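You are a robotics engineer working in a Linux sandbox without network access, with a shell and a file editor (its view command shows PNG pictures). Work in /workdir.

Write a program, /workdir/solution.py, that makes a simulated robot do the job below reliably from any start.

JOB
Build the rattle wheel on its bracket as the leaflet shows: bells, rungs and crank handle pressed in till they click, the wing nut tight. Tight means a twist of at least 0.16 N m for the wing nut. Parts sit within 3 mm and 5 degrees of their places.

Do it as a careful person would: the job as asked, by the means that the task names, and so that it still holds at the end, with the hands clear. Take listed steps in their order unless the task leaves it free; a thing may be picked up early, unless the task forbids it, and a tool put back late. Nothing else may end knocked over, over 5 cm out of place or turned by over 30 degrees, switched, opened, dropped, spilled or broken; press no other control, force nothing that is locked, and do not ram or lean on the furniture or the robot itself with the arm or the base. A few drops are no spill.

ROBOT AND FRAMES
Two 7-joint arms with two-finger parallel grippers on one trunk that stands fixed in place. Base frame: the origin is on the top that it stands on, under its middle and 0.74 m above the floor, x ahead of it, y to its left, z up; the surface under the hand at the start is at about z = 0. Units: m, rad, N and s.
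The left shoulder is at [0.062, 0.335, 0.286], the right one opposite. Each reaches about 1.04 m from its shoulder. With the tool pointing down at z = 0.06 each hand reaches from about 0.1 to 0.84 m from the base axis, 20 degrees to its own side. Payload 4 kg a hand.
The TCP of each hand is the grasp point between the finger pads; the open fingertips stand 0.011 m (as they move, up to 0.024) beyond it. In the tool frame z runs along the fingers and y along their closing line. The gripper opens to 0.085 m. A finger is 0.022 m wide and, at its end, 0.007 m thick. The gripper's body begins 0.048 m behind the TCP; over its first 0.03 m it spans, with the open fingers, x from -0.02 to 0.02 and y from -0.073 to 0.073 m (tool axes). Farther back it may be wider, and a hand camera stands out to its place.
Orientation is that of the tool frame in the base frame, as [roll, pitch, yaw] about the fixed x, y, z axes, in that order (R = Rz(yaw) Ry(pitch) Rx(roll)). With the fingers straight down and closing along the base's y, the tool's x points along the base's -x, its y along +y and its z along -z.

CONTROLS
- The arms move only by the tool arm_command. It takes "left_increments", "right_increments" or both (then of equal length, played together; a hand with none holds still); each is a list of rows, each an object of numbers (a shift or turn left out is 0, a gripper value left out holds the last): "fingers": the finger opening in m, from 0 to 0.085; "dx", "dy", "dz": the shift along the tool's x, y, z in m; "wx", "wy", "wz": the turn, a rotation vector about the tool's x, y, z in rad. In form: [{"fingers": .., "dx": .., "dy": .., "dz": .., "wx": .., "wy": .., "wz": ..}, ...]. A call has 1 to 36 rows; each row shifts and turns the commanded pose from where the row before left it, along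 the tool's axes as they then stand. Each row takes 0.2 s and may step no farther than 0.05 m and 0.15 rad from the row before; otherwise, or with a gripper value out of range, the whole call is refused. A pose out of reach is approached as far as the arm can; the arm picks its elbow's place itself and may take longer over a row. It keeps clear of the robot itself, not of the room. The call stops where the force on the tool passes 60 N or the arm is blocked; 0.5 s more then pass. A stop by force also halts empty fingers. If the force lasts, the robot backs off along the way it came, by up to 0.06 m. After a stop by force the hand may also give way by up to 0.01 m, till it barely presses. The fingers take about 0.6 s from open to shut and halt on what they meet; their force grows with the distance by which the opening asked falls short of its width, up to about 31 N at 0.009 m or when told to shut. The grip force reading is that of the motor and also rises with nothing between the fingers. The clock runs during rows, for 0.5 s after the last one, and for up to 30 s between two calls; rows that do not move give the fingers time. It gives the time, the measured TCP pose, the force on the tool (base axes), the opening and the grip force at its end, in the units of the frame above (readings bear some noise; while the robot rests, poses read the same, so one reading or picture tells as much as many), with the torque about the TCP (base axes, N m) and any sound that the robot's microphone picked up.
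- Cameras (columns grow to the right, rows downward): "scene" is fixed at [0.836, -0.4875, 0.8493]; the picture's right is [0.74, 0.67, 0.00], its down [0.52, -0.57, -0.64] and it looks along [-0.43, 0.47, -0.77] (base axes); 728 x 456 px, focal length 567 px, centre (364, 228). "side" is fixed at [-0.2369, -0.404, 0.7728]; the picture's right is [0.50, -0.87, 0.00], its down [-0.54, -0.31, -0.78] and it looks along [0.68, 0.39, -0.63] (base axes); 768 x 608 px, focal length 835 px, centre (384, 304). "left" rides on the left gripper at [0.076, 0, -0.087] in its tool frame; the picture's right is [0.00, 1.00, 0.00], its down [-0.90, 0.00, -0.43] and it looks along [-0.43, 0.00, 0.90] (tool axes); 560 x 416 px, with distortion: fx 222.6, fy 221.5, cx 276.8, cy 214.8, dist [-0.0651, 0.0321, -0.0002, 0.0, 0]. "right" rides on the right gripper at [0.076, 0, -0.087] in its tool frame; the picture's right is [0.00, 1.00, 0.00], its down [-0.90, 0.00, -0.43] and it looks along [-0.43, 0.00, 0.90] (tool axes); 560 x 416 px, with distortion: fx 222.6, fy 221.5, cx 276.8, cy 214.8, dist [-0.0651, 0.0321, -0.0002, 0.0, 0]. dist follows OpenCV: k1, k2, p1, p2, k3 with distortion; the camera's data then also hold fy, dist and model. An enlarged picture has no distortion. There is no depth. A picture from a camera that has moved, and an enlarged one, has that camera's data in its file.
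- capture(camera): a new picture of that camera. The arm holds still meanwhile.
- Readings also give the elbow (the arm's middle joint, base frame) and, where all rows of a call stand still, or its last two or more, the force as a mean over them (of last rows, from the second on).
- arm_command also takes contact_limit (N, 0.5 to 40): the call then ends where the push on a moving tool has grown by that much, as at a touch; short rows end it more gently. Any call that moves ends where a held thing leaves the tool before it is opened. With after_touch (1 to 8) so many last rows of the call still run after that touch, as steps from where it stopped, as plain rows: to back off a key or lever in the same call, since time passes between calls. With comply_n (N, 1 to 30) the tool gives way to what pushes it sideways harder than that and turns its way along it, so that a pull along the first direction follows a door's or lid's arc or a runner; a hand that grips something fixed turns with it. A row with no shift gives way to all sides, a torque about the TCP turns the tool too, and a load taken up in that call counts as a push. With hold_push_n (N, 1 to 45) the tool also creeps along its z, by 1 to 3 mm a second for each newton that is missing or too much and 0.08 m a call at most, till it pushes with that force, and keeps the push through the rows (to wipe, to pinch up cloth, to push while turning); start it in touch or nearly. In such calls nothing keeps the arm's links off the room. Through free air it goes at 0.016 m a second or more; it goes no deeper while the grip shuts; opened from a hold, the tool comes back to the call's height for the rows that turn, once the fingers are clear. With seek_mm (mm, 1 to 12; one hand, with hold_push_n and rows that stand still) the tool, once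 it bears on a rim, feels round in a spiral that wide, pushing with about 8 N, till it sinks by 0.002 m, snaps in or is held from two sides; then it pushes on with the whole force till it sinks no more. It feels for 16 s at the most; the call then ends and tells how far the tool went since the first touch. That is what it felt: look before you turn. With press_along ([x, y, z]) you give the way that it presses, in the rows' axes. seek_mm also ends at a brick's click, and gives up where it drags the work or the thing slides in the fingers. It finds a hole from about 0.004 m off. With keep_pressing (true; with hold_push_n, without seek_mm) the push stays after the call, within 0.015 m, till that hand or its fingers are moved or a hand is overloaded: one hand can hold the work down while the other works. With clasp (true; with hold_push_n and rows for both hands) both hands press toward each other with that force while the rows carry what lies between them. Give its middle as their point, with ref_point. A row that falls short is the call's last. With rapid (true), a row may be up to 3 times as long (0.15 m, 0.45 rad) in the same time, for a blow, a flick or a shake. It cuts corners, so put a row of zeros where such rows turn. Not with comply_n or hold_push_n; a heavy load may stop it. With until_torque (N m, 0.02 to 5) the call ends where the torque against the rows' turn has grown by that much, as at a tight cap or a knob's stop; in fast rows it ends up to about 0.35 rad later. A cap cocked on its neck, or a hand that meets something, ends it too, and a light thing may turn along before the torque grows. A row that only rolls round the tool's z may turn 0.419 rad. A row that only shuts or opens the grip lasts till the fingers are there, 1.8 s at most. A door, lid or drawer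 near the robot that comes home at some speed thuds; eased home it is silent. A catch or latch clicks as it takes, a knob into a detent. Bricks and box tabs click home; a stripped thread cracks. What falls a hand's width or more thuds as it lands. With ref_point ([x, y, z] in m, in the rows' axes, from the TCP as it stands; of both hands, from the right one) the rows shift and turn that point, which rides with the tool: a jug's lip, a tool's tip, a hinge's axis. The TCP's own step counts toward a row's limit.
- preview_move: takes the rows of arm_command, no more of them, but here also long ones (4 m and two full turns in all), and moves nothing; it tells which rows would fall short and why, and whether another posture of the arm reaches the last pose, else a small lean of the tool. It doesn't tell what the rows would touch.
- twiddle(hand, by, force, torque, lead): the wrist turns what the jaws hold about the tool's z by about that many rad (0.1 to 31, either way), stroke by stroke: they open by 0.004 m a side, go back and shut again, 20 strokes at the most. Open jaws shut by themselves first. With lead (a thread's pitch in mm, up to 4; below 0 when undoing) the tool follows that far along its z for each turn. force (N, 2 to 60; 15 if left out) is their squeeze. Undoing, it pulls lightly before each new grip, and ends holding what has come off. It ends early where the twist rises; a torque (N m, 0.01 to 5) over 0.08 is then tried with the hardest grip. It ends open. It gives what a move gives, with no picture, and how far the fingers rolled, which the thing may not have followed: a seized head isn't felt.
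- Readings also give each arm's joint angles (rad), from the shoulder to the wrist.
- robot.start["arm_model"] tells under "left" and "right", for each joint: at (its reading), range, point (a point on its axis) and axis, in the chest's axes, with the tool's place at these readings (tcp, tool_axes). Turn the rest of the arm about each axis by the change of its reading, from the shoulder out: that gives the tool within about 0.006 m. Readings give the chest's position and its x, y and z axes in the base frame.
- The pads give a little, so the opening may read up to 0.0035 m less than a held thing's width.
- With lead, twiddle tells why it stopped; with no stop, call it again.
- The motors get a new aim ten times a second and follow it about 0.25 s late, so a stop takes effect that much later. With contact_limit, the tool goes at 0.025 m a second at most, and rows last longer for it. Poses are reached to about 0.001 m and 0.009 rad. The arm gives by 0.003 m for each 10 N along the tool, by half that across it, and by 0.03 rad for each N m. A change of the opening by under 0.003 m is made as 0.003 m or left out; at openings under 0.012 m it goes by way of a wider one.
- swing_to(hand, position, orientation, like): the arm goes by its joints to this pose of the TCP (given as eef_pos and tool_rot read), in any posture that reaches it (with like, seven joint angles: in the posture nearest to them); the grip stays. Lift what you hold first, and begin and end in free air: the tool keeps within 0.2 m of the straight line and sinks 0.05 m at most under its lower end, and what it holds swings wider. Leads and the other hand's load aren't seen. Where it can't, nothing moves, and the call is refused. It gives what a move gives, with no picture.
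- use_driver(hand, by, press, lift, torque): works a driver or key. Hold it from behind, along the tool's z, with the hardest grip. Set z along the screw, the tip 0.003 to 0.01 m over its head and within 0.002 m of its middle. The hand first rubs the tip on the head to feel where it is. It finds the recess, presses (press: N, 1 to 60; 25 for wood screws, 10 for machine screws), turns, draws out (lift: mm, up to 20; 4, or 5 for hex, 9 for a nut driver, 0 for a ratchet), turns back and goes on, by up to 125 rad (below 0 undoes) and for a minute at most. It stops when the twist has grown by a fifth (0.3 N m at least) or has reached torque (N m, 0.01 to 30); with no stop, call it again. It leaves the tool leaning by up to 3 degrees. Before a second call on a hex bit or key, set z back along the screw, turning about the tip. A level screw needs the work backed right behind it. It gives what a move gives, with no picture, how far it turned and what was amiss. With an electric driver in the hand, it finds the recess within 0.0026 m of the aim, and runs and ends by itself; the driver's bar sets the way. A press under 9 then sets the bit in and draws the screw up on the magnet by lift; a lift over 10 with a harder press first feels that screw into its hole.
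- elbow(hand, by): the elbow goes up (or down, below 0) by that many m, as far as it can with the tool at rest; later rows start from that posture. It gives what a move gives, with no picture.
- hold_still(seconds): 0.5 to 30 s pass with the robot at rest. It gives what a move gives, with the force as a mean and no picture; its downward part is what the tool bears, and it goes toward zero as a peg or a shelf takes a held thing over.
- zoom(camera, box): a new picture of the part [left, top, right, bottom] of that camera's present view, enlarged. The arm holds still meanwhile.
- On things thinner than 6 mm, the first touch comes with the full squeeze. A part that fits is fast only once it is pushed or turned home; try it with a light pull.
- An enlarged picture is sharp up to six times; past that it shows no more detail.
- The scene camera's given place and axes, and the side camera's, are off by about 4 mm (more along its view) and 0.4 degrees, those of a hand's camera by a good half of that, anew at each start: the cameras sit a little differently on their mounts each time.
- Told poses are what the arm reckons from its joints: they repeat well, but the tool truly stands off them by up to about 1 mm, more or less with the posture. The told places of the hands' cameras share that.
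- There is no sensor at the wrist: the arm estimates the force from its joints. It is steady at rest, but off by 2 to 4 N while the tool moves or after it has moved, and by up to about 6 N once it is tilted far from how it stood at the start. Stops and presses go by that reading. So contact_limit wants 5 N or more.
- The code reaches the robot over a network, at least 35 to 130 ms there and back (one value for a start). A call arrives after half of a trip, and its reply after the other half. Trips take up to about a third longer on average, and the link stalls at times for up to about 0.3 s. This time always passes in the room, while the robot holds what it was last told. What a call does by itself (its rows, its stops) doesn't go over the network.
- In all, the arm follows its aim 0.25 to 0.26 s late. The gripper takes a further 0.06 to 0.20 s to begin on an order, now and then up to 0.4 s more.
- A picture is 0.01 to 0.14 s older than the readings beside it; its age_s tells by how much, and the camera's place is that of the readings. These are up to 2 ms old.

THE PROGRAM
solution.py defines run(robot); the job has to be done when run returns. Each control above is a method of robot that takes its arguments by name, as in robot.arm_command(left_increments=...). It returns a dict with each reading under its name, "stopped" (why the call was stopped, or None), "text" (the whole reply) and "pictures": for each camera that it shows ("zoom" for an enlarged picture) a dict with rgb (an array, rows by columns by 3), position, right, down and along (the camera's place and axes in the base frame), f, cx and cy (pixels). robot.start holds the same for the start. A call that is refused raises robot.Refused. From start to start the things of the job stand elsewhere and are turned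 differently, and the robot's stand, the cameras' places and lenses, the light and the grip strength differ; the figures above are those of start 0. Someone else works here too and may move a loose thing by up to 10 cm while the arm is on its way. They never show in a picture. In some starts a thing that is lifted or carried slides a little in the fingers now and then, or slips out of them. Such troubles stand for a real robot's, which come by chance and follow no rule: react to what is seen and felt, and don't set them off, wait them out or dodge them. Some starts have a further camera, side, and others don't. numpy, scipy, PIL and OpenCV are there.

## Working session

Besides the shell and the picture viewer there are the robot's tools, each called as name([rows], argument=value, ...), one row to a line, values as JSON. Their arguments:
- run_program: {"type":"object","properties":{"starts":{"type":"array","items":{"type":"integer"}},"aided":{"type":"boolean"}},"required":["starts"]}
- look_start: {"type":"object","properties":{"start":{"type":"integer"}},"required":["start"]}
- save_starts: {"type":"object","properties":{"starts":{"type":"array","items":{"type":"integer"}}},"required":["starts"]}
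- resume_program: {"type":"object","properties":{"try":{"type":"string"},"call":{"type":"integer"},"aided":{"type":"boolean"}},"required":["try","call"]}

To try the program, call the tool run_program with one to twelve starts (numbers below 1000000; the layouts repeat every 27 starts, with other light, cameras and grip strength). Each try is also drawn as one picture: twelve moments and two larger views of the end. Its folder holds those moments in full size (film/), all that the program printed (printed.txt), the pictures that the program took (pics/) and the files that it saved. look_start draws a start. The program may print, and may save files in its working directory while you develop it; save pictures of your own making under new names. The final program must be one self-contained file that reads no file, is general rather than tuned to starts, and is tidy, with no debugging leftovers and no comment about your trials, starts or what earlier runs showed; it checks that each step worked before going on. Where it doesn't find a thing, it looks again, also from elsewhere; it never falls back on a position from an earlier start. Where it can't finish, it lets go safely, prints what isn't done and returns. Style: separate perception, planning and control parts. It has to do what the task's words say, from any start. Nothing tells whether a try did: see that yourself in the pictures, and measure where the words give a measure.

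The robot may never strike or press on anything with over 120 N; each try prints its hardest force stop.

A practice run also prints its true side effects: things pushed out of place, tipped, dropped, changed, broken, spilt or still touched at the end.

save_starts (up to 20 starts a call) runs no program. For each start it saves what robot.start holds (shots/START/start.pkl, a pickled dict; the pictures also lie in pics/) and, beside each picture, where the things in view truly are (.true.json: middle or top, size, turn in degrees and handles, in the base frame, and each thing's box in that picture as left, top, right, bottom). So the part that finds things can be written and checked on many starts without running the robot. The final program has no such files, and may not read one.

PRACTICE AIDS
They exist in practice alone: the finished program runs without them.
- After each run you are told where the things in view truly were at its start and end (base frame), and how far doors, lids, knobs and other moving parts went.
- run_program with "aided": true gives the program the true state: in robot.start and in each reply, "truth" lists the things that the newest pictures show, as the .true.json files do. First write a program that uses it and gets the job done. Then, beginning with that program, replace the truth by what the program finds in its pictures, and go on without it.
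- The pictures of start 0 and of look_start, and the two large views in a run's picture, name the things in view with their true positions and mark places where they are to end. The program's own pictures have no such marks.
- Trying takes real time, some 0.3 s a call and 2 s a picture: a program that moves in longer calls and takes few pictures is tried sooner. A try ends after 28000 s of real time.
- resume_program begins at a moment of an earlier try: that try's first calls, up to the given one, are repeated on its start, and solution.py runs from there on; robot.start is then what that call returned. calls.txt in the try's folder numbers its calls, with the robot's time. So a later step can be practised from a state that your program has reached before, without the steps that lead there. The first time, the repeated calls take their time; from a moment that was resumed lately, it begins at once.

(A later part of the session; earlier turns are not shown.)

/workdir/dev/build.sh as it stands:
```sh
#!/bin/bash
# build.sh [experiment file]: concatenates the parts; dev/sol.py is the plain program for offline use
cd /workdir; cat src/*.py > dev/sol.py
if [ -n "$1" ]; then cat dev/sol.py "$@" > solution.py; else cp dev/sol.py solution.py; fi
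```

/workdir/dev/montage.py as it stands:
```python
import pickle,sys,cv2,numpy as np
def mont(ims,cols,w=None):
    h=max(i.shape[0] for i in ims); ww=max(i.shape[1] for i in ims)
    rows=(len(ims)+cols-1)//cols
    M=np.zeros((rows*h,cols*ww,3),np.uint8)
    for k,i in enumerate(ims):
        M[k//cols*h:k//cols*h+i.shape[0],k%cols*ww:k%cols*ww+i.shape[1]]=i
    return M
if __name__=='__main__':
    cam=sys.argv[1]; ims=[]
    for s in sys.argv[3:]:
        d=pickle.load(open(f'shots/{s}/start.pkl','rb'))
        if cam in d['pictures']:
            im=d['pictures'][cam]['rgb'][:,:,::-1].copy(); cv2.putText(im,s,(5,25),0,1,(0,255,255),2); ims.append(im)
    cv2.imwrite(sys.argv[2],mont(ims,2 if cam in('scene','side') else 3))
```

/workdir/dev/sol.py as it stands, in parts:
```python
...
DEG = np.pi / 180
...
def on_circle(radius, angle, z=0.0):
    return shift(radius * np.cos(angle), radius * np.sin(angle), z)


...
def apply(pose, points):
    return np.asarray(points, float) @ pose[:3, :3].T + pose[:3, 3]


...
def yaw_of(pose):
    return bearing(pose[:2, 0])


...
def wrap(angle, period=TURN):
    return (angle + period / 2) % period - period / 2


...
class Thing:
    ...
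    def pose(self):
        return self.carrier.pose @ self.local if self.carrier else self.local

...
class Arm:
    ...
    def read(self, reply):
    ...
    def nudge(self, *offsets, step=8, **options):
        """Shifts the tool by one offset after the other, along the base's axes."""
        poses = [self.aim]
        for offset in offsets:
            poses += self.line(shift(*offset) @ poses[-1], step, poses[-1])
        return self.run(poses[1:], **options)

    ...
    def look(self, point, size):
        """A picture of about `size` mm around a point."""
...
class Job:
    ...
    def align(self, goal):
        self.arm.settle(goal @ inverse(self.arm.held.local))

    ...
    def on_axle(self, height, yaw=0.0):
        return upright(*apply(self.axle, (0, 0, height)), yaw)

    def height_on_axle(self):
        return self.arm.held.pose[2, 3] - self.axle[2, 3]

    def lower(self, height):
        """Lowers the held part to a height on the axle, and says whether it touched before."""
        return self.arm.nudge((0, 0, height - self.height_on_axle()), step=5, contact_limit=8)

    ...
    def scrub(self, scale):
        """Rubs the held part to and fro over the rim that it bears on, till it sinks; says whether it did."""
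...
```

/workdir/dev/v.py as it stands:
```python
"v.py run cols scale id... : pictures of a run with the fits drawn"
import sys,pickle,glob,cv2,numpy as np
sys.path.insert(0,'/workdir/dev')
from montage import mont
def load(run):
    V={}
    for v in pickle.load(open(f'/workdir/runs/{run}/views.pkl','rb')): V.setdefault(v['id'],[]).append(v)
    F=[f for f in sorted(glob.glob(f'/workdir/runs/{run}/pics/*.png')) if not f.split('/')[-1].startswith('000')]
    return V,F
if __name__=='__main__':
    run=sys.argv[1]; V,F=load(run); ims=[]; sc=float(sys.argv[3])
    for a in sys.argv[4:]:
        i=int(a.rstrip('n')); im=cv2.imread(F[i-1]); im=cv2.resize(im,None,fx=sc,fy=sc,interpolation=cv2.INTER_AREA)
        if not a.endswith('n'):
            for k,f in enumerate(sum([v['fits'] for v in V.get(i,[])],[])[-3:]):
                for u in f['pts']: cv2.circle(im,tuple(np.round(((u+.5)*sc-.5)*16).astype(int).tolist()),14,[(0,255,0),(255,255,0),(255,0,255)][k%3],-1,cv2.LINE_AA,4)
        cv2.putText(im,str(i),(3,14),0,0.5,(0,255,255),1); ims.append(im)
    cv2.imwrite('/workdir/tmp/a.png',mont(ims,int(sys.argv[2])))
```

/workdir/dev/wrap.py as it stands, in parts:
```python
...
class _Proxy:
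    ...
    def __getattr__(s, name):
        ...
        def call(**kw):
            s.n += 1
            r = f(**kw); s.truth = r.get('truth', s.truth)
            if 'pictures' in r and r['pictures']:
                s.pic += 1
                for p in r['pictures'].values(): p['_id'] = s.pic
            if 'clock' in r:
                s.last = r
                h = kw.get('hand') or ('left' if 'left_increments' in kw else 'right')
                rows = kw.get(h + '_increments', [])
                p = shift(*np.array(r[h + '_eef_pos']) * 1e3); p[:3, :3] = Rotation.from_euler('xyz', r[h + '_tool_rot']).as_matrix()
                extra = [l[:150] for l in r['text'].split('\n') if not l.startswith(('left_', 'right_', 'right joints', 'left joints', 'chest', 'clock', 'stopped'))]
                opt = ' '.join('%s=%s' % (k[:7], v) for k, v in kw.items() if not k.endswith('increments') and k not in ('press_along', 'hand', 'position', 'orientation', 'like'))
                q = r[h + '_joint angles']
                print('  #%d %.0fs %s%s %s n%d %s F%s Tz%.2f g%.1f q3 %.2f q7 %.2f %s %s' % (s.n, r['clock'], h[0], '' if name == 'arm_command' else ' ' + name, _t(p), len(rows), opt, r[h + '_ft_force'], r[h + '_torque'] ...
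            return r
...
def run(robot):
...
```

```bash
cd /workdir; W=170 dev/lg 021_start3 62 89; python3 dev/v.py 021_start3 3 0.7 23 29 31n 36 37n 35n
```

```text
  #63 113s r (425.7 -107.3 101.2 h85 t10.1) n5  F[0.7, -0.3, 1.1] Tz0.24 g32.1 q7 1.33  
    locate bell pic[27] (426.2 -97.7 20.3 y-5.2 l0.0) sup 0.81 n176 d[-0.3  0.3  0.   0.   0.   0. ]
  #65 114s r (425.6 -103.4 82.1 h85 t10.0) n3  F[-0.4, -0.4, 0.6] Tz0.14 g32.1 q7 1.35  
  #66 116s r (425.7 -99.7 57.1 h85 t10.0) n6 contact=8 F[-0.6, -0.2, -0.1] Tz-0.03 g31.6 q7 1.36  
  #67 117s r (426.2 -98.7 57.5 h85 t10.1) n1  F[-0.3, 0.2, 0.6] Tz0.00 g20.0 q7 1.35  
    fit bell pic[28] (426.2 -97.7 20.0 y-5.2 l1.1) sup 0.76 n239 d[-0.1  0.1 -0.3  1.1 -0.   0. ]
      in hand, expected (426.3 -97.8 20.3 y-5.2 l0.0)
      truth brass bell [427. -98.  34.] yaw -95.0 tilt 0
  #69 122s r (371.2 -49.9 94.8 h148 t9.9) n19  F[0.3, 0.1, 0.8] Tz0.22 g20.0 q7 2.01  
    fit hub disc pic[29] (349.1 -35.7 29.5 y148.9 l0.0) sup 0.93 n452 d[ 0.5  0.5 -0.9  0.   0.   0. ]
    fit bell pic[30] (370.8 -49.7 58.1 y58.6 l2.1) sup 0.45 n227 d[-0.1 -0.4  0.5 -2.   0.   0. ]
      in hand, expected (370.5 -49.5 57.6 y58.6 l0.2)
      truth brass bell [371. -49.  72.] yaw -31.0 tilt 0
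  #72 123s r (371.6 -49.6 89.8 h148 t9.9) n2  F[0.3, -0.3, 0.4] Tz0.05 g20.0 q7 2.01  
  #73 125s r (372.7 -49.2 80.3 h148 t10.0) n4 contact=8 F[0.3, -1.0, 6.9] Tz0.24 g20.0 q7 2.01  
  #74 126s r (372.9 -48.9 80.0 h148 t10.0) n2  F[-1.1, -1.8, 15.1] Tz0.24 g20.0 q7 2.01  
  #75 127s r (373.1 -48.7 80.1 h148 t10.0) n1  F[-0.2, -1.3, 9.3] Tz0.26 g20.0 q7 2.01  
  #76 129s r (373.1 -48.9 80.3 h148 t10.0) n1  F[0.8, -0.5, -0.1] Tz0.27 g31.6 q7 2.01  
  #77 130s r (372.3 -49.7 101.5 h148 t9.9) n4  F[0.5, -0.6, 0.0] Tz0.09 g31.6 q7 2.00  
  #78 134s r (371.7 -49.6 99.4 h148 t0.4) n15  F[0.3, -0.2, 0.8] Tz0.08 g0.0 q7 1.77  
  #79 135s r (372.1 -49.5 95.1 h148 t0.4) n3 contact=8 F[-0.6, -0.1, 3.5] Tz0.13 g0.0 q7 1.76 TOUCH3 
  #80 136s r (372.3 -49.0 94.8 h147 t0.1) n2  F[0.3, -1.0, 10.0] Tz0.13 g0.0 q7 1.76  
  #81 138s r (372.7 -47.8 94.2 h147 t0.4) n2  F[1.4, 0.1, 15.5] Tz0.05 g0.0 q7 1.76  
  #82 138s r (372.8 -48.4 94.0 h148 t0.7) n2  F[1.2, 0.4, 22.5] Tz0.03 g0.0 q7 1.76  
  #83 140s r (372.6 -49.1 93.5 h147 t-0.9) n2  F[1.5, 0.1, 29.4] Tz-0.06 g0.0 q7 1.76  ['heard: snap']
  #84 141s r (371.6 -49.6 93.9 h147 t0.1) n3  F[0.4, -1.0, 4.1] Tz0.00 g0.0 q7 1.76  
  #85 142s r (371.9 -49.2 101.4 h147 t0.1) n3  F[0.4, -0.6, 0.0] Tz0.05 g0.0 q7 1.76  
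== done bell 1 pressed in call 85 left 13 t 142.0 real 232
    plan cost 1.82 right pick (476.2 -103.4 57.0 h85 t10.0) place (326.0 -21.8 78.2 h-31 t10.0) 1.1s
  #86 148s r (398.2 -105.9 237.9 h72 t12.1) n19  F[0.4, 0.0, 0.3] Tz0.02 g85.3 q7 0.92  
    plan cost 1.77 right pick (476.0 -103.3 57.0 h70 t10.0) place (326.0 -21.8 78.2 h-31 t10.0) 1.0s
```

View /workdir/tmp/a.png

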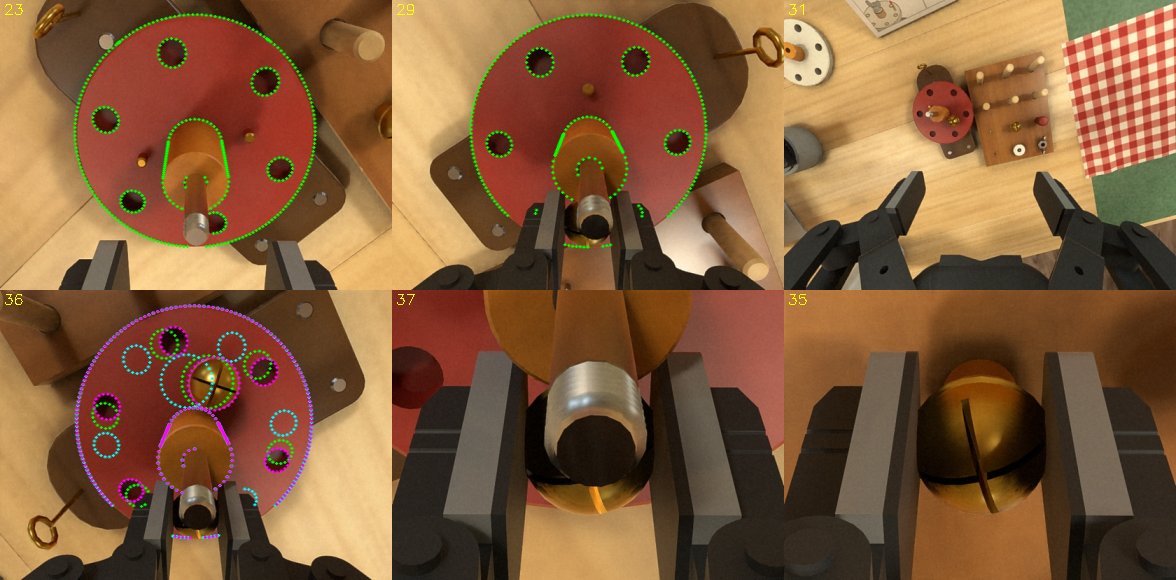

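```bash
cd /workdir; python3 - <<'EOF'
s=open('dev/wrap.py').read()
s=s.replace("""                for p in r['pictures'].values(): p['_id'] = s.pic
""","""                for p in r['pictures'].values(): p['_id'] = s.pic
                w = [t for t in r.get('truth') or [] if 'disc' in t['name'] and t['centre'][2] > 0.05 and t['centre'][2] < 0.105]
                if w and name == 'zoom': print('      true wheel', ' '.join('%s %.0f' % (t['name'][:3], t['yaw'] + 30) for t in w))
""")
open('dev/wrap.py','w').write(s)
EOF
cat > dev/e1.py <<'EOF'

RESUME=('021_start3',85); AT=98
def experiment(job):
    arm=job.arm
    def see(): arm.look(apply(job.axle,(0,0,45)),135)
    see(); job.robot.hold_still(seconds=2); see()
    arm.nudge((3.9,7.1,-4.7),step=15); see(); arm.nudge((0,0,0)); see()
    for k in range(4): arm.nudge((0,0,-2.5)); see()
EOF
dev/build.sh dev/e1.py dev/wrap.py
```

```text
(no output)
```

resume_program(try="021_start3", call=98, aided=true)

```text
start 3: the program ran to its end; ended at 170 s after 15 calls; force stops 0; side effects: rr back is still touched; rr bell2 is still touched; picture: runs/022_start3/film.png
truly, at the start (base frame, m): axle spacer middle [0.422, -0.147, 0.027], turned -95.0 degrees; hub disc middle [0.192, -0.135, 0.029], turned 134.0 degrees; cover disc middle [0.117, 0.162, 0.013], turned 117.0 degrees; nylon washer middle [0.472, -0.152, 0.029], turned -95.0 degrees; spool rung middle [0.431, -0.048, 0.037], turned -95.0 degrees; spool rung middle [0.436, 0.002, 0.037], turned -95.0 degrees; spool rung middle [0.481, -0.052, 0.037], turned -95.0 degrees; spool rung middle [0.486, -0.003, 0.037], turned -95.0 degrees; spool rung middle [0.531, -0.057, 0.037], turned -95.0 degrees; spool rung middle [0.535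, -0.007, 0.037], turned -95.0 degrees; brass bell middle [0.427, -0.098, 0.034], turned -95.0 degrees; brass bell middle [0.477, -0.102, 0.034], turned -95.0 degrees; crank handle middle [0.526, -0.107, 0.035], turned -95.0 degrees; wing nut middle [0.522, -0.157, 0.03], turned 75.0 degrees; rattle wheel leaflet middle [0.479, 0.247, 0.133], turned 3.0 degrees; parts holder middle [0.479, -0.077, 0.016], turned -5.0 degrees
truly, at the end (base frame, m): axle spacer middle [0.351, -0.035, 0.023], turned -78.0 degrees; hub disc middle [0.35, -0.035, 0.059], turned 100.0 degrees; cover disc middle [0.117, 0.162, 0.013], turned 117.0 degrees; nylon washer middle [0.472, -0.152, 0.029], turned -95.0 degrees; spool rung middle [0.431, -0.048, 0.037], turned -95.0 degrees; spool rung middle [0.436, 0.002, 0.037], turned -95.0 degrees; spool rung middle [0.481, -0.053, 0.037], turned -95.0 degrees; spool rung middle [0.485, -0.003, 0.037], turned -95.0 degrees; spool rung middle [0.531, -0.057, 0.037], turned -95.0 degrees; spool rung middle [0.535, -0.007, 0.037], turned -95.0 degrees; brass bell middle [0.367, -0.055, 0.057], turned -50.0 degrees; brass bell middle [0.331, -0.014, 0.064], turned 164.0 degrees; crank handle middle [0.526, -0.107, 0.035], turned -95.0 degrees; wing nut middle [0.522, -0.157, 0.03], turned 75.0 degrees; parts holder middle [0.479, -0.077, 0.016], turned -5.0 degrees; rattle wheel leaflet middle [0.479, 0.247, 0.133], turned 3.0 degrees

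[]
```

```bash
cd /workdir; W=170 dev/lg 022_start3 0; echo ---9; W=130 dev/lg 021_start9 46 | cut -c1-110; echo ---8; W=130 dev/lg 021_start8 238 | cut -c1-120
```

```text
      true wheel hub 132
  #100 164s r hold_still (326.5 -21.4 94.8 h-31 t9.9) n0 seconds=2 F[0.9, -0.1, 1.5] Tz0.09 g19.2 q7 -1.06  
      true wheel hub 132
  #102 165s r (329.9 -14.8 89.3 h-31 t9.9) n1  F[0.6, -0.7, 0.7] Tz0.19 g19.2 q7 -1.06  
      true wheel hub 132
  #104 166s r (329.8 -14.8 89.6 h-31 t9.9) n1  F[0.6, -0.9, 0.7] Tz0.20 g19.2 q7 -1.06  
      true wheel hub 132
  #106 167s r (329.8 -14.9 87.5 h-31 t9.9) n1  F[0.5, 0.1, 1.1] Tz0.23 g19.2 q7 -1.06  
      true wheel hub 132
  #108 168s r (330.4 -14.0 87.1 h-31 t9.8) n1  F[-1.2, -0.4, 5.3] Tz0.22 g19.2 q7 -1.06  
      true wheel hub 131
  #110 169s r (330.4 -14.0 87.0 h-31 t9.9) n1  F[-0.4, -0.9, 9.2] Tz0.21 g19.2 q7 -1.06  
      true wheel hub 130
  #112 170s r (330.5 -14.0 87.0 h-31 t10.0) n1  F[-2.0, -2.5, 17.2] Tz0.20 g19.2 q7 -1.06  
      true wheel hub 130
---9
  #47 82s l (400.6 15.5 194.5 h-90 t-0.3) n16  F[-0.2, -1.5, 1.6] Tz0.23 g25.6 q7 0.88  
    fit hub disc pic[22] (400.5 15.4 135.1 y164.8 l0.5) sup 0.88 n306 d[-0.4  0.3  0.3  0.7  0.2 -0.2]
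      in hand, expected (400.3 15.7 134.8 y165.0 l0.3)
      truth hub disc [400.  15. 164.] yaw -45.0 tilt 0
  #49 83s l (400.7 15.4 194.7 h-90 t-0.3) n2  F[-0.3, -1.6, 1.6] Tz0.24 g25.6 q7 0.88  
  #50 85s l (400.6 14.4 180.0 h-90 t-0.3) n22 contact=8 F[-0.6, -2.1, -1.9] Tz0.02 g24.8 q7 0.88 TOUCH6i 
  #51 86s l (400.5 14.5 179.7 h-90 t0.1) n1  F[-1.1, -0.4, 6.6] Tz0.06 g24.8 q7 0.88  
  #52 88s l (400.4 14.4 179.7 h-90 t0.1) n8  F[-0.7, -1.0, 6.4] Tz0.05 g24.8 q7 0.88  
  #53 90s l (400.4 14.6 179.7 h-90 t0.2) n8  F[-1.0, -2.0, 5.8] Tz0.04 g24.8 q7 0.88  
  #54 92s l (400.6 14.4 179.7 h-90 t0.2) n8  F[-1.8, -1.1, 6.4] Tz0.01 g24.8 q7 0.88  
  #55 94s l (400.6 14.4 179.7 h-90 t-0.2) n8  F[-2.1, -1.0, 7.4] Tz0.04 g24.8 q7 0.88  
  #56 96s l (400.6 14.4 179.7 h-90 t0.1) n8  F[-1.9, -1.1, 7.5] Tz0.02 g24.8 q7 0.88  
  #57 98s l (400.7 14.4 179.7 h-90 t-0.2) n8  F[-2.0, -0.8, 7.3] Tz0.01 g24.8 q7 0.88  
  #58 101s l (400.7 14.4 179.7 h-90 t-0.2) n8  F[-2.1, -0.8, 7.2] Tz0.02 g24.8 q7 0.87  
  #59 103s l (400.7 14.4 179.7 h-90 t-0.2) n8  F[-2.7, -1.2, 7.5] Tz0.07 g24.8 q7 0.87  
  #60 105s l (400.8 14.6 179.7 h-90 t0.3) n8  F[-3.0, -2.3, 7.4] Tz0.04 g24.8 q7 0.88  
  #61 107s l (400.9 14.6 179.7 h-90 t0.2) n8  F[-3.3, -1.8, 7.7] Tz0.01 g24.8 q7 0.88  
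  #62 109s l (400.9 14.7 179.7 h-90 t0.3) n8  F[-2.9, -1.4, 7.9] Tz-0.01 g24.8 q7 0.88  
  #63 112s l (400.9 14.7 179.7 h-90 t0.3) n8  F[-2.7, -1.7, 7.8] Tz0.01 g24.8 q7 0.88  
  #64 112s l (400.9 15.5 182.2 h-90 t0.2) n1  F[-0.8, -3.4, -0.1] Tz-0.17 g24.8 q7 0.87  
    elif 'experiment' in _G: experiment(Job(_Proxy(robot)))
    try: job.steps[0][1]()
    raise Setback(f'the {self.arm.held.shape.name} stuck on its way down the axle')
<run_path>.Setback: the hub disc stuck on its way down the axle
---8
  #238 318s l (184.3 59.7 38.0 h-47 t-10.1) n6 contact=8 F[0.2, 0.9, 0.3] Tz0.14 g40.8 q7 -0.15  
  #239 320s l (184.4 59.6 38.2 h-47 t-10.1) n1  F[0.0, 0.8, 0.5] Tz0.14 g27.2 q7 -0.15  
    fit cover disc pic[87] (183.8 60.2 0.2 y132.2 l0.1) sup 0.91 n363 d[ 0.1  0.   0.3 -0.   0.1 -0.1]
      in hand, expected (183.9 60.2 -0.2 y132.3 l0.0)
      truth cover disc [184.  61.  13.] yaw 102.0 tilt 0
  #241 324s l (400.4 14.9 173.4 h-81 t-10.2) n18  F[-0.9, 1.3, 0.4] Tz-0.03 g27.2 q7 0.56  
    fit cover disc pic[88] (400.1 15.7 135.5 y98.4 l0.2) sup 0.90 n362 d[ 0.   0.1  0.5 -0.   0.1 -0.1]
      in hand, expected (400.1 15.7 135.0 y98.6 l0.2)
      truth cover disc [400.  16. 148.] yaw 68.0 tilt 0
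  #243 325s l (400.4 14.9 173.6 h-81 t-10.2) n2  F[-0.8, 1.3, 0.5] Tz-0.03 g27.2 q7 0.56  
  #244 326s l (400.9 14.4 174.7 h-81 t-10.0) n2  F[-0.6, 0.5, -0.9] Tz-0.02 g27.2 q7 0.56  
  #245 328s l (400.3 13.6 158.8 h-81 t-10.0) n7 contact=8 F[-1.4, -0.3, -0.5] Tz-0.01 g26.9 q7 0.55 TOUCH6i 
  #246 329s l (400.3 13.6 158.8 h-81 t-10.0) n1  F[-2.8, 1.3, 7.4] Tz-0.01 g26.9 q7 0.55  
  #247 331s l (400.6 13.4 158.8 h-81 t-9.8) n8  F[-1.5, 0.4, 7.9] Tz-0.03 g26.9 q7 0.55  
  #248 333s l (400.6 13.3 158.8 h-81 t-9.8) n8  F[-1.5, 0.2, 8.1] Tz-0.02 g26.9 q7 0.55  
  #249 336s l (400.6 13.3 158.8 h-81 t-9.8) n8  F[-1.6, 0.2, 8.0] Tz-0.03 g26.9 q7 0.55  
  #250 338s l (400.6 13.3 158.8 h-81 t-9.8) n8  F[-1.1, 0.5, 8.0] Tz0.01 g26.9 q7 0.55  
  #251 340s l (400.6 13.4 158.8 h-81 t-9.7) n8  F[-1.3, -0.7, 8.1] Tz0.02 g26.9 q7 0.55  
  #252 342s l (400.7 13.4 158.8 h-81 t-9.7) n8  F[-1.5, -0.6, 8.3] Tz0.01 g26.9 q7 0.55  
  #253 344s l (400.7 13.3 158.8 h-81 t-9.7) n8  F[-1.4, -0.3, 8.2] Tz0.00 g26.9 q7 0.55  
  #254 347s l (400.8 13.1 158.7 h-81 t-9.9) n8  F[-2.6, 0.4, 8.0] Tz0.00 g26.9 q7 0.55  
  #255 349s l (400.8 13.1 158.7 h-81 t-9.9) n8  F[-2.9, 0.4, 9.1] Tz-0.01 g26.9 q7 0.55  
  #256 351s l (400.7 13.2 158.7 h-81 t-9.8) n8  F[-1.3, -0.4, 8.6] Tz-0.01 g26.9 q7 0.55  
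  #257 353s l (400.7 13.2 158.7 h-81 t-9.8) n8  F[-0.8, -0.7, 8.4] Tz0.00 g26.9 q7 0.55  
  #258 356s l (400.7 13.2 158.7 h-81 t-9.7) n8  F[-0.6, -0.8, 8.3] Tz0.02 g26.9 q7 0.55  
  #259 356s l (400.2 13.8 160.3 h-81 t-9.9) n1  F[-1.4, -1.4, -0.7] Tz0.06 g26.9 q7 0.55  
    elif 'experiment' in _G: experiment(Job(_Proxy(robot)))
    try: job.steps[0][1]()
    raise Setback(f'the {self.arm.held.shape.name} stuck on its way down the axle')
<run_path>.Setback: the cover disc stuck on its way down the axle
```

```bash
cd /workdir; cat > dev/e1.py <<'EOF'

RESUME=('021_start9',64); AT=51
def experiment(job):
    arm=job.arm; part=arm.held
    def yaw():
        arm.look(apply(job.axle,(0,0,125)),135); t=[t for t in job.robot.truth if 'hub' in t['name']][0]; return t['yaw'],t['tilt']
    def seek():
        arm.run([arm.aim]*2,hold_push_n=10,seek_mm=2); return job.height_on_axle()<118
    def star(amp):
        level=arm.pose[2,3]; arm.nudge((0,0,-4.5))
        for k in range(8):
            d=on_circle(amp,k*67.5*DEG+(k%2)*22.5*DEG)[:3,3]
            arm.nudge(d,-2*d,d,step=amp*0.6)
            if arm.pose[2,3]<level-2.2: return k+1
        return 0
    yaw0=yaw_of(part.pose)
    for name,f in (('s1',lambda:job.scrub(1.0)),('star3',lambda:star(3)),('star4',lambda:star(4)),('seek',seek)):
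        for a in (0,130,250,40):
            arm.nudge((0,0,135-job.height_on_axle()),step=6); job.align(on_circle(1.0,a*DEG)@job.on_axle(135,yaw0))
            y0=yaw(); n=job.robot.n; t=job.robot.last['clock']
            if not job.lower(112): print('R',name,a,'free'); continue
            h=job.height_on_axle(); r=f()
            print('R',name,a,'h %.1f'%h,r,'calls',job.robot.n-n,'t %.0f'%(job.robot.last['clock']-t),y0,yaw(),'h %.1f'%job.height_on_axle())
EOF
dev/build.sh dev/e1.py dev/wrap.py
```

```text
(no output)
```

resume_program(try="021_start9", call=51, aided=true)

```text
start 9: the program ran to its end; ended at 334 s after 160 calls; force stops 0; side effects: rr back is still touched; picture: runs/023_start9/film.png
truly, at the start (base frame, m): axle spacer middle [0.482, -0.055, 0.027], turned -95.0 degrees; hub disc middle [0.313, -0.111, 0.029], turned -69.0 degrees; cover disc middle [0.192, 0.079, 0.013], turned -2.0 degrees; nylon washer middle [0.532, -0.06, 0.029], turned -95.0 degrees; spool rung middle [0.492, 0.044, 0.037], turned -95.0 degrees; spool rung middle [0.496, 0.094, 0.037], turned -95.0 degrees; spool rung middle [0.541, 0.04, 0.037], turned -95.0 degrees; spool rung middle [0.546, 0.089, 0.037], turned -95.0 degrees; spool rung middle [0.591, 0.035, 0.037], turned -95.0 degrees; spool rung middle [0.596, 0.085, 0.037], turned -95.0 degrees; brass bell middle [0.487, -0.005, 0.034], turned -95.0 degrees; brass bell middle [0.537, -0.01, 0.034], turned -95.0 degrees; crank handle middle [0.587, -0.015, 0.035], turned -95.0 degrees; wing nut middle [0.582, -0.065, 0.03], turned 75.0 degrees; rattle wheel leaflet middle [0.445, 0.303, 0.133], turned 2.0 degrees; parts holder middle [0.539, 0.015, 0.016], turned -5.0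 degrees
truly, at the end (base frame, m): axle spacer middle [0.4, 0.015, 0.023], turned -80.0 degrees; hub disc middle [0.4, 0.015, 0.07], turned -54.0 degrees; cover disc middle [0.192, 0.079, 0.013], turned -2.0 degrees; nylon washer middle [0.532, -0.06, 0.029], turned -95.0 degrees; spool rung middle [0.492, 0.044, 0.037], turned -95.0 degrees; spool rung middle [0.496, 0.094, 0.037], turned -95.0 degrees; spool rung middle [0.541, 0.04, 0.037], turned -95.0 degrees; spool rung middle [0.546, 0.089, 0.037], turned -95.0 degrees; spool rung middle [0.591, 0.035, 0.037], turned -95.0 degrees; spool rung middle [0.596, 0.085, 0.037], turned -95.0 degrees; brass bell middle [0.487, -0.005, 0.034], turned -95.0 degrees; brass bell middle [0.537, -0.01, 0.034], turned -95.0 degrees; crank handle middle [0.587, -0.015, 0.035], turned -95.0 degrees; wing nut middle [0.582, -0.065, 0.03], turned 75.0 degrees; parts holder middle [0.539, 0.015, 0.016], turned -5.0 degrees; rattle wheel leaflet middle [0.445, 0.303, 0.133], turned 2.0 degrees
.0, 0) (-54.0, 1) h 123.7
R star4 40 h 118.8 2 calls 4 t 7 (-54.0, 1) (-54.0, 1) h 114.6
R seek 0 h 117.7 True calls 2 t 15 (-54.0, 1) (-54.0, 1) h 38.1
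R seek 130 free
R seek 250 h 126.9 True calls 2 t 14 (-54.0, 0) (-54.0, 1) h 47.4
R seek 40 h 118.2 True calls 2 t 13 (-54.0, 1) (-54.0, 0) h 38.0

[]
```

```bash
cd /workdir; grep "^R" runs/023_start9/out.txt; grep "seek" runs/023_start9/out.txt | grep "#" | cut -c1-330; echo ---7; W=150 dev/lg 021_start7 254; echo ---5; W=150 dev/lg 021_start5 370;  W=150 dev/lg 021_start5 104 116
```

```text
R s1 0 h 119.1 True calls 3 t 5 (-54.0, 0) (-54.0, 1) h 115.6
R s1 130 h 119.8 True calls 7 t 13 (-54.0, 1) (-54.0, 1) h 115.5
R s1 250 h 119.5 False calls 15 t 29 (-54.0, 0) (-54.0, 1) h 122.6
R s1 40 h 119.4 False calls 15 t 29 (-54.0, 1) (-54.0, 1) h 122.2
R star3 0 h 119.5 0 calls 10 t 20 (-54.0, 1) (-54.0, 1) h 119.3
R star3 130 h 119.5 1 calls 3 t 5 (-54.0, 1) (-54.0, 0) h 114.8
R star3 250 h 119.2 3 calls 5 t 9 (-54.0, 1) (-54.0, 1) h 115.2
R star3 40 h 119.1 0 calls 10 t 20 (-54.0, 1) (-54.0, 1) h 119.0
R star4 0 h 118.8 3 calls 5 t 9 (-54.0, 0) (-54.0, 0) h 113.7
R star4 130 h 118.8 1 calls 3 t 5 (-54.0, 1) (-54.0, 1) h 115.2
R star4 250 h 127.8 2 calls 4 t 6 (-54.0, 0) (-54.0, 1) h 123.7
R star4 40 h 118.8 2 calls 4 t 7 (-54.0, 1) (-54.0, 1) h 114.6
R seek 0 h 117.7 True calls 2 t 15 (-54.0, 1) (-54.0, 1) h 38.1
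R seek 130 free
R seek 250 h 126.9 True calls 2 t 14 (-54.0, 0) (-54.0, 1) h 47.4
R seek 40 h 118.2 True calls 2 t 13 (-54.0, 1) (-54.0, 0) h 38.0
  #192 292s l (400.4 15.2 97.7 h-90 t0.8) n2 hold_pu=10 seek_mm=2 F[0.4, -2.6, -0.4] Tz0.14 g24.8 q3 -0.08 q7 0.79  ['the left tool went since the first touch: [0.0001, 0.0008, -0.0683]']
  #203 316s l (399.7 15.8 107.0 h-90 t1.2) n2 hold_pu=10 seek_mm=2 F[1.9, -1.5, 1.1] Tz0.04 g24.8 q3 -0.11 q7 0.76  ['the left tool went since the first touch: [0.0, 0.001, -0.071]']
  #210 334s l (399.9 15.6 97.6 h-90 t0.6) n2 hold_pu=10 seek_mm=2 F[1.4, -2.9, 0.8] Tz-0.07 g24.8 q3 -0.12 q7 0.73  ['the left tool went since the first touch: [-0.0009, 0.0003, -0.0802]']
---7
  #254 349s l (699.4 -12.7 115.4 h-60 t9.9) n19  F[1.1, -0.8, -1.3] Tz0.10 g38.0 q7 0.52  
  #255 351s l (699.8 -13.7 100.3 h-60 t9.9) n3  F[-1.8, -1.4, -1.2] Tz0.04 g38.0 q7 0.52  
  #256 352s l (699.8 -13.6 100.7 h-60 t10.1) n1  F[-1.6, -1.5, -2.4] Tz-0.01 g26.0 q7 0.53  
  #257 354s l (699.0 -14.9 100.6 h-15 t10.1) n8  F[1.2, 0.6, -2.6] Tz-0.03 g26.0 q7 -0.28  
  #258 355s l (698.9 -14.9 100.5 h-15 t10.1) n1  F[0.7, 0.0, -2.6] Tz-0.02 g38.0 q7 -0.28  
  #259 356s l (698.8 -14.5 125.7 h-15 t10.1) n3  F[-1.2, -1.6, -4.6] Tz0.01 g38.0 q7 -0.28  
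    fit hub disc pic[83] (699.4 -14.8 30.0 y-146.7 l0.0) sup 0.92 n931 d[ 0.7  0.2  0.8  0.   0.  -0.9]
  #261 358s l (697.1 -12.3 168.6 h-29 t9.9) n7  F[-0.1, -0.8, -2.8] Tz-0.07 g38.0 q7 -0.03  
    fit hub disc pic[84] (699.5 -14.7 30.1 y-146.6 l0.0) sup 0.91 n1085 d[0.5 0.2 0.9 0.  0.  0. ]
  #263 362s l (601.4 -11.5 237.4 h56 t12.1) n12  F[-1.0, -0.7, -2.4] Tz-0.07 g85.3 q7 -1.56  
    plan cost 4.04 left pick (809.7 -115.6 37.7 h-4 t40.0) place (688.7 -18.3 125.8 h18 t40.0)
  #267 366s l (780.6 -113.5 71.8 h-4 t40.0) n15  F[0.7, -1.8, -3.2] Tz0.13 g40.0 q7 -0.89  
    locate cover disc pic[88] (819.9 -116.1 -1.2 y11.1 l0.0) sup 0.95 n346 d[-1.1  0.6 -1.2  0.   0.   0.5]
    turn_to_pegs -> None
  #269 369s l (737.3 -112.3 64.5 h-4 t40.1) n11  F[-0.2, -5.1, 0.8] Tz0.22 g40.0 q7 -1.02  
    locate cover disc pic[89] (820.1 -116.2 -1.0 y11.1 l0.0) sup 0.92 n418 d[-0.9  0.5 -1.   0.   0.   0.5]
    plan cost 4.82 left pick (812.7 -107.6 36.7 h-49 t40.0) place (690.0 -21.0 125.8 h33 t40.0)
  #271 373s l (793.7 -84.3 69.2 h-49 t39.9) n15  F[-1.0, -2.3, -1.9] Tz0.25 g40.0 q7 0.15  ['heard: pop']
    locate cover disc pic[90] (820.1 -116.3 -0.4 y131.0 l0.0) sup 0.95 n367 d[-0.1  0.1  0.6  0.   0.  -0.1]
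  #273 374s l (801.5 -94.4 65.9 h-49 t39.0) n3  F[-5.7, -0.2, 7.6] Tz0.41 g40.0 q7 0.16  
  #274 375s l (803.3 -97.3 66.3 h-49 t38.7) n6 contact=8 F[-0.7, 0.1, -1.2] Tz0.04 g40.0 q7 0.16 TOUCH3i 
    elif 'experiment' in _G: experiment(Job(_Proxy(robot)))
    try: job.steps[0][1]()
    goal = self.fetch(part, goals(), False, AXLE_TOP + 12)
    raise Setback(f'the fingers met something on the way to the {part.shape.name}')
<run_path>.Setback: the fingers met something on the way to the cover disc
---5
  #370 534s r (400.3 14.8 148.4 h-58 t0.3) n17 until_t=0.35 F[1.2, -0.3, 0.3] Tz0.00 g22.1 q7 -2.04  
  #371 535s r (400.3 14.9 148.4 h-59 t0.3) n1  F[0.9, 0.1, 0.0] Tz0.04 g48.9 q7 -2.04  
  #372 539s r (399.8 14.7 148.2 h152 t-0.3) n10  F[0.7, 1.1, 0.4] Tz0.05 g48.9 q7 0.94  
  #373 540s r (399.9 14.7 149.0 h151 t-0.3) n1  F[1.3, -0.4, -0.3] Tz0.00 g20.8 q7 0.94  
  #374 544s r (399.8 15.1 147.9 h90 t-0.4) n36 until_t=0.35 F[1.0, -1.5, 0.4] Tz0.05 g24.7 q7 -0.05 stopped in row 16 (right hand): the torque grew by
  #375 545s r (399.8 15.1 147.9 h90 t-0.4) n2  F[1.2, -1.5, 0.5] Tz0.05 g20.8 q7 -0.04  
  #376 547s r (399.9 15.0 147.6 h86 t-0.4) n1 until_t=1.0 F[1.0, -0.3, -0.6] Tz-0.01 g22.9 q7 -0.11  
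  #377 548s r (399.9 15.0 147.6 h86 t-0.4) n2  F[1.1, -0.1, -0.3] Tz-0.01 g20.8 q7 -0.11  
  #378 549s r (400.0 15.0 147.7 h83 t-0.4) n1 until_t=1.0 F[1.2, -1.1, 0.6] Tz0.46 g21.3 q7 -0.16  
  #379 550s r (399.9 15.1 147.7 h82 t-0.4) n2  F[0.5, -1.5, 0.7] Tz0.25 g22.1 q7 -0.17 stopped in row 2 (right hand): the held thing left the tool; th
    elif 'experiment' in _G: experiment(Job(_Proxy(robot)))
    try: job.steps[0][1]()
    tight = halted and self.nip_up()
    raise Setback(f'the {self.side} arm was stopped: {self.stopped}')
<run_path>.Setback: the right arm was stopped: stopped in row 2 (right hand): the held thing left the tool; the commanded pose is now the measured one
  #104 164s r (416.0 36.7 81.5 h54 t-9.9) n2  F[1.4, -0.8, 7.4] Tz0.00 g19.2 q7 0.27  
  #105 165s r (415.9 36.7 81.2 h54 t-9.8) n2  F[0.9, -0.8, 11.8] Tz-0.02 g19.2 q7 0.27  
  #106 166s r (416.1 36.5 80.4 h54 t-9.6) n2  F[-0.3, 0.9, 15.0] Tz0.03 g19.2 q7 0.27  ['heard: snap']
  #107 167s r (416.2 36.6 80.5 h54 t-9.9) n2  F[1.7, 2.1, 1.2] Tz0.03 g19.2 q7 0.27  
  #108 168s r (415.9 35.4 80.2 h54 t-10.4) n1  F[1.2, -1.2, 0.2] Tz0.04 g32.5 q7 0.27  
== done bell 2 pressed in call 108 left 12 t 168.1 real 269
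    plan cost 0.26 right pick (469.2 -70.9 73.2 h25 t0.0) place (436.2 -10.6 102.4 h-20 t0.0) 0.7s
  #109 172s r (437.4 -89.7 237.6 h47 t11.6) n13  F[1.4, 0.5, 0.5] Tz0.06 g85.3 q7 0.46  
    plan cost 0.28 right pick (469.2 -70.9 73.2 h25 t0.0) place (436.2 -10.6 102.4 h-20 t0.0) 0.8s
  #113 175s r (469.3 -70.7 118.1 h24 t0.1) n5  F[2.0, -0.6, 0.7] Tz0.04 g23.9 q7 0.11  
    locate rung pic[41] (469.0 -70.9 4.9 y24.6 l0.0) sup 0.95 n182 d[-0.2  0.1  0.   0.   0.   0. ]
  #115 176s r (469.0 -70.9 99.2 h24 t0.1) n3  F[1.6, -0.1, 2.2] Tz0.11 g23.9 q7 0.12  
  #116 178s r (469.1 -70.7 73.5 h24 t0.1) n6 contact=8 F[0.9, -1.2, 1.1] Tz0.09 g23.9 q7 0.13  
```

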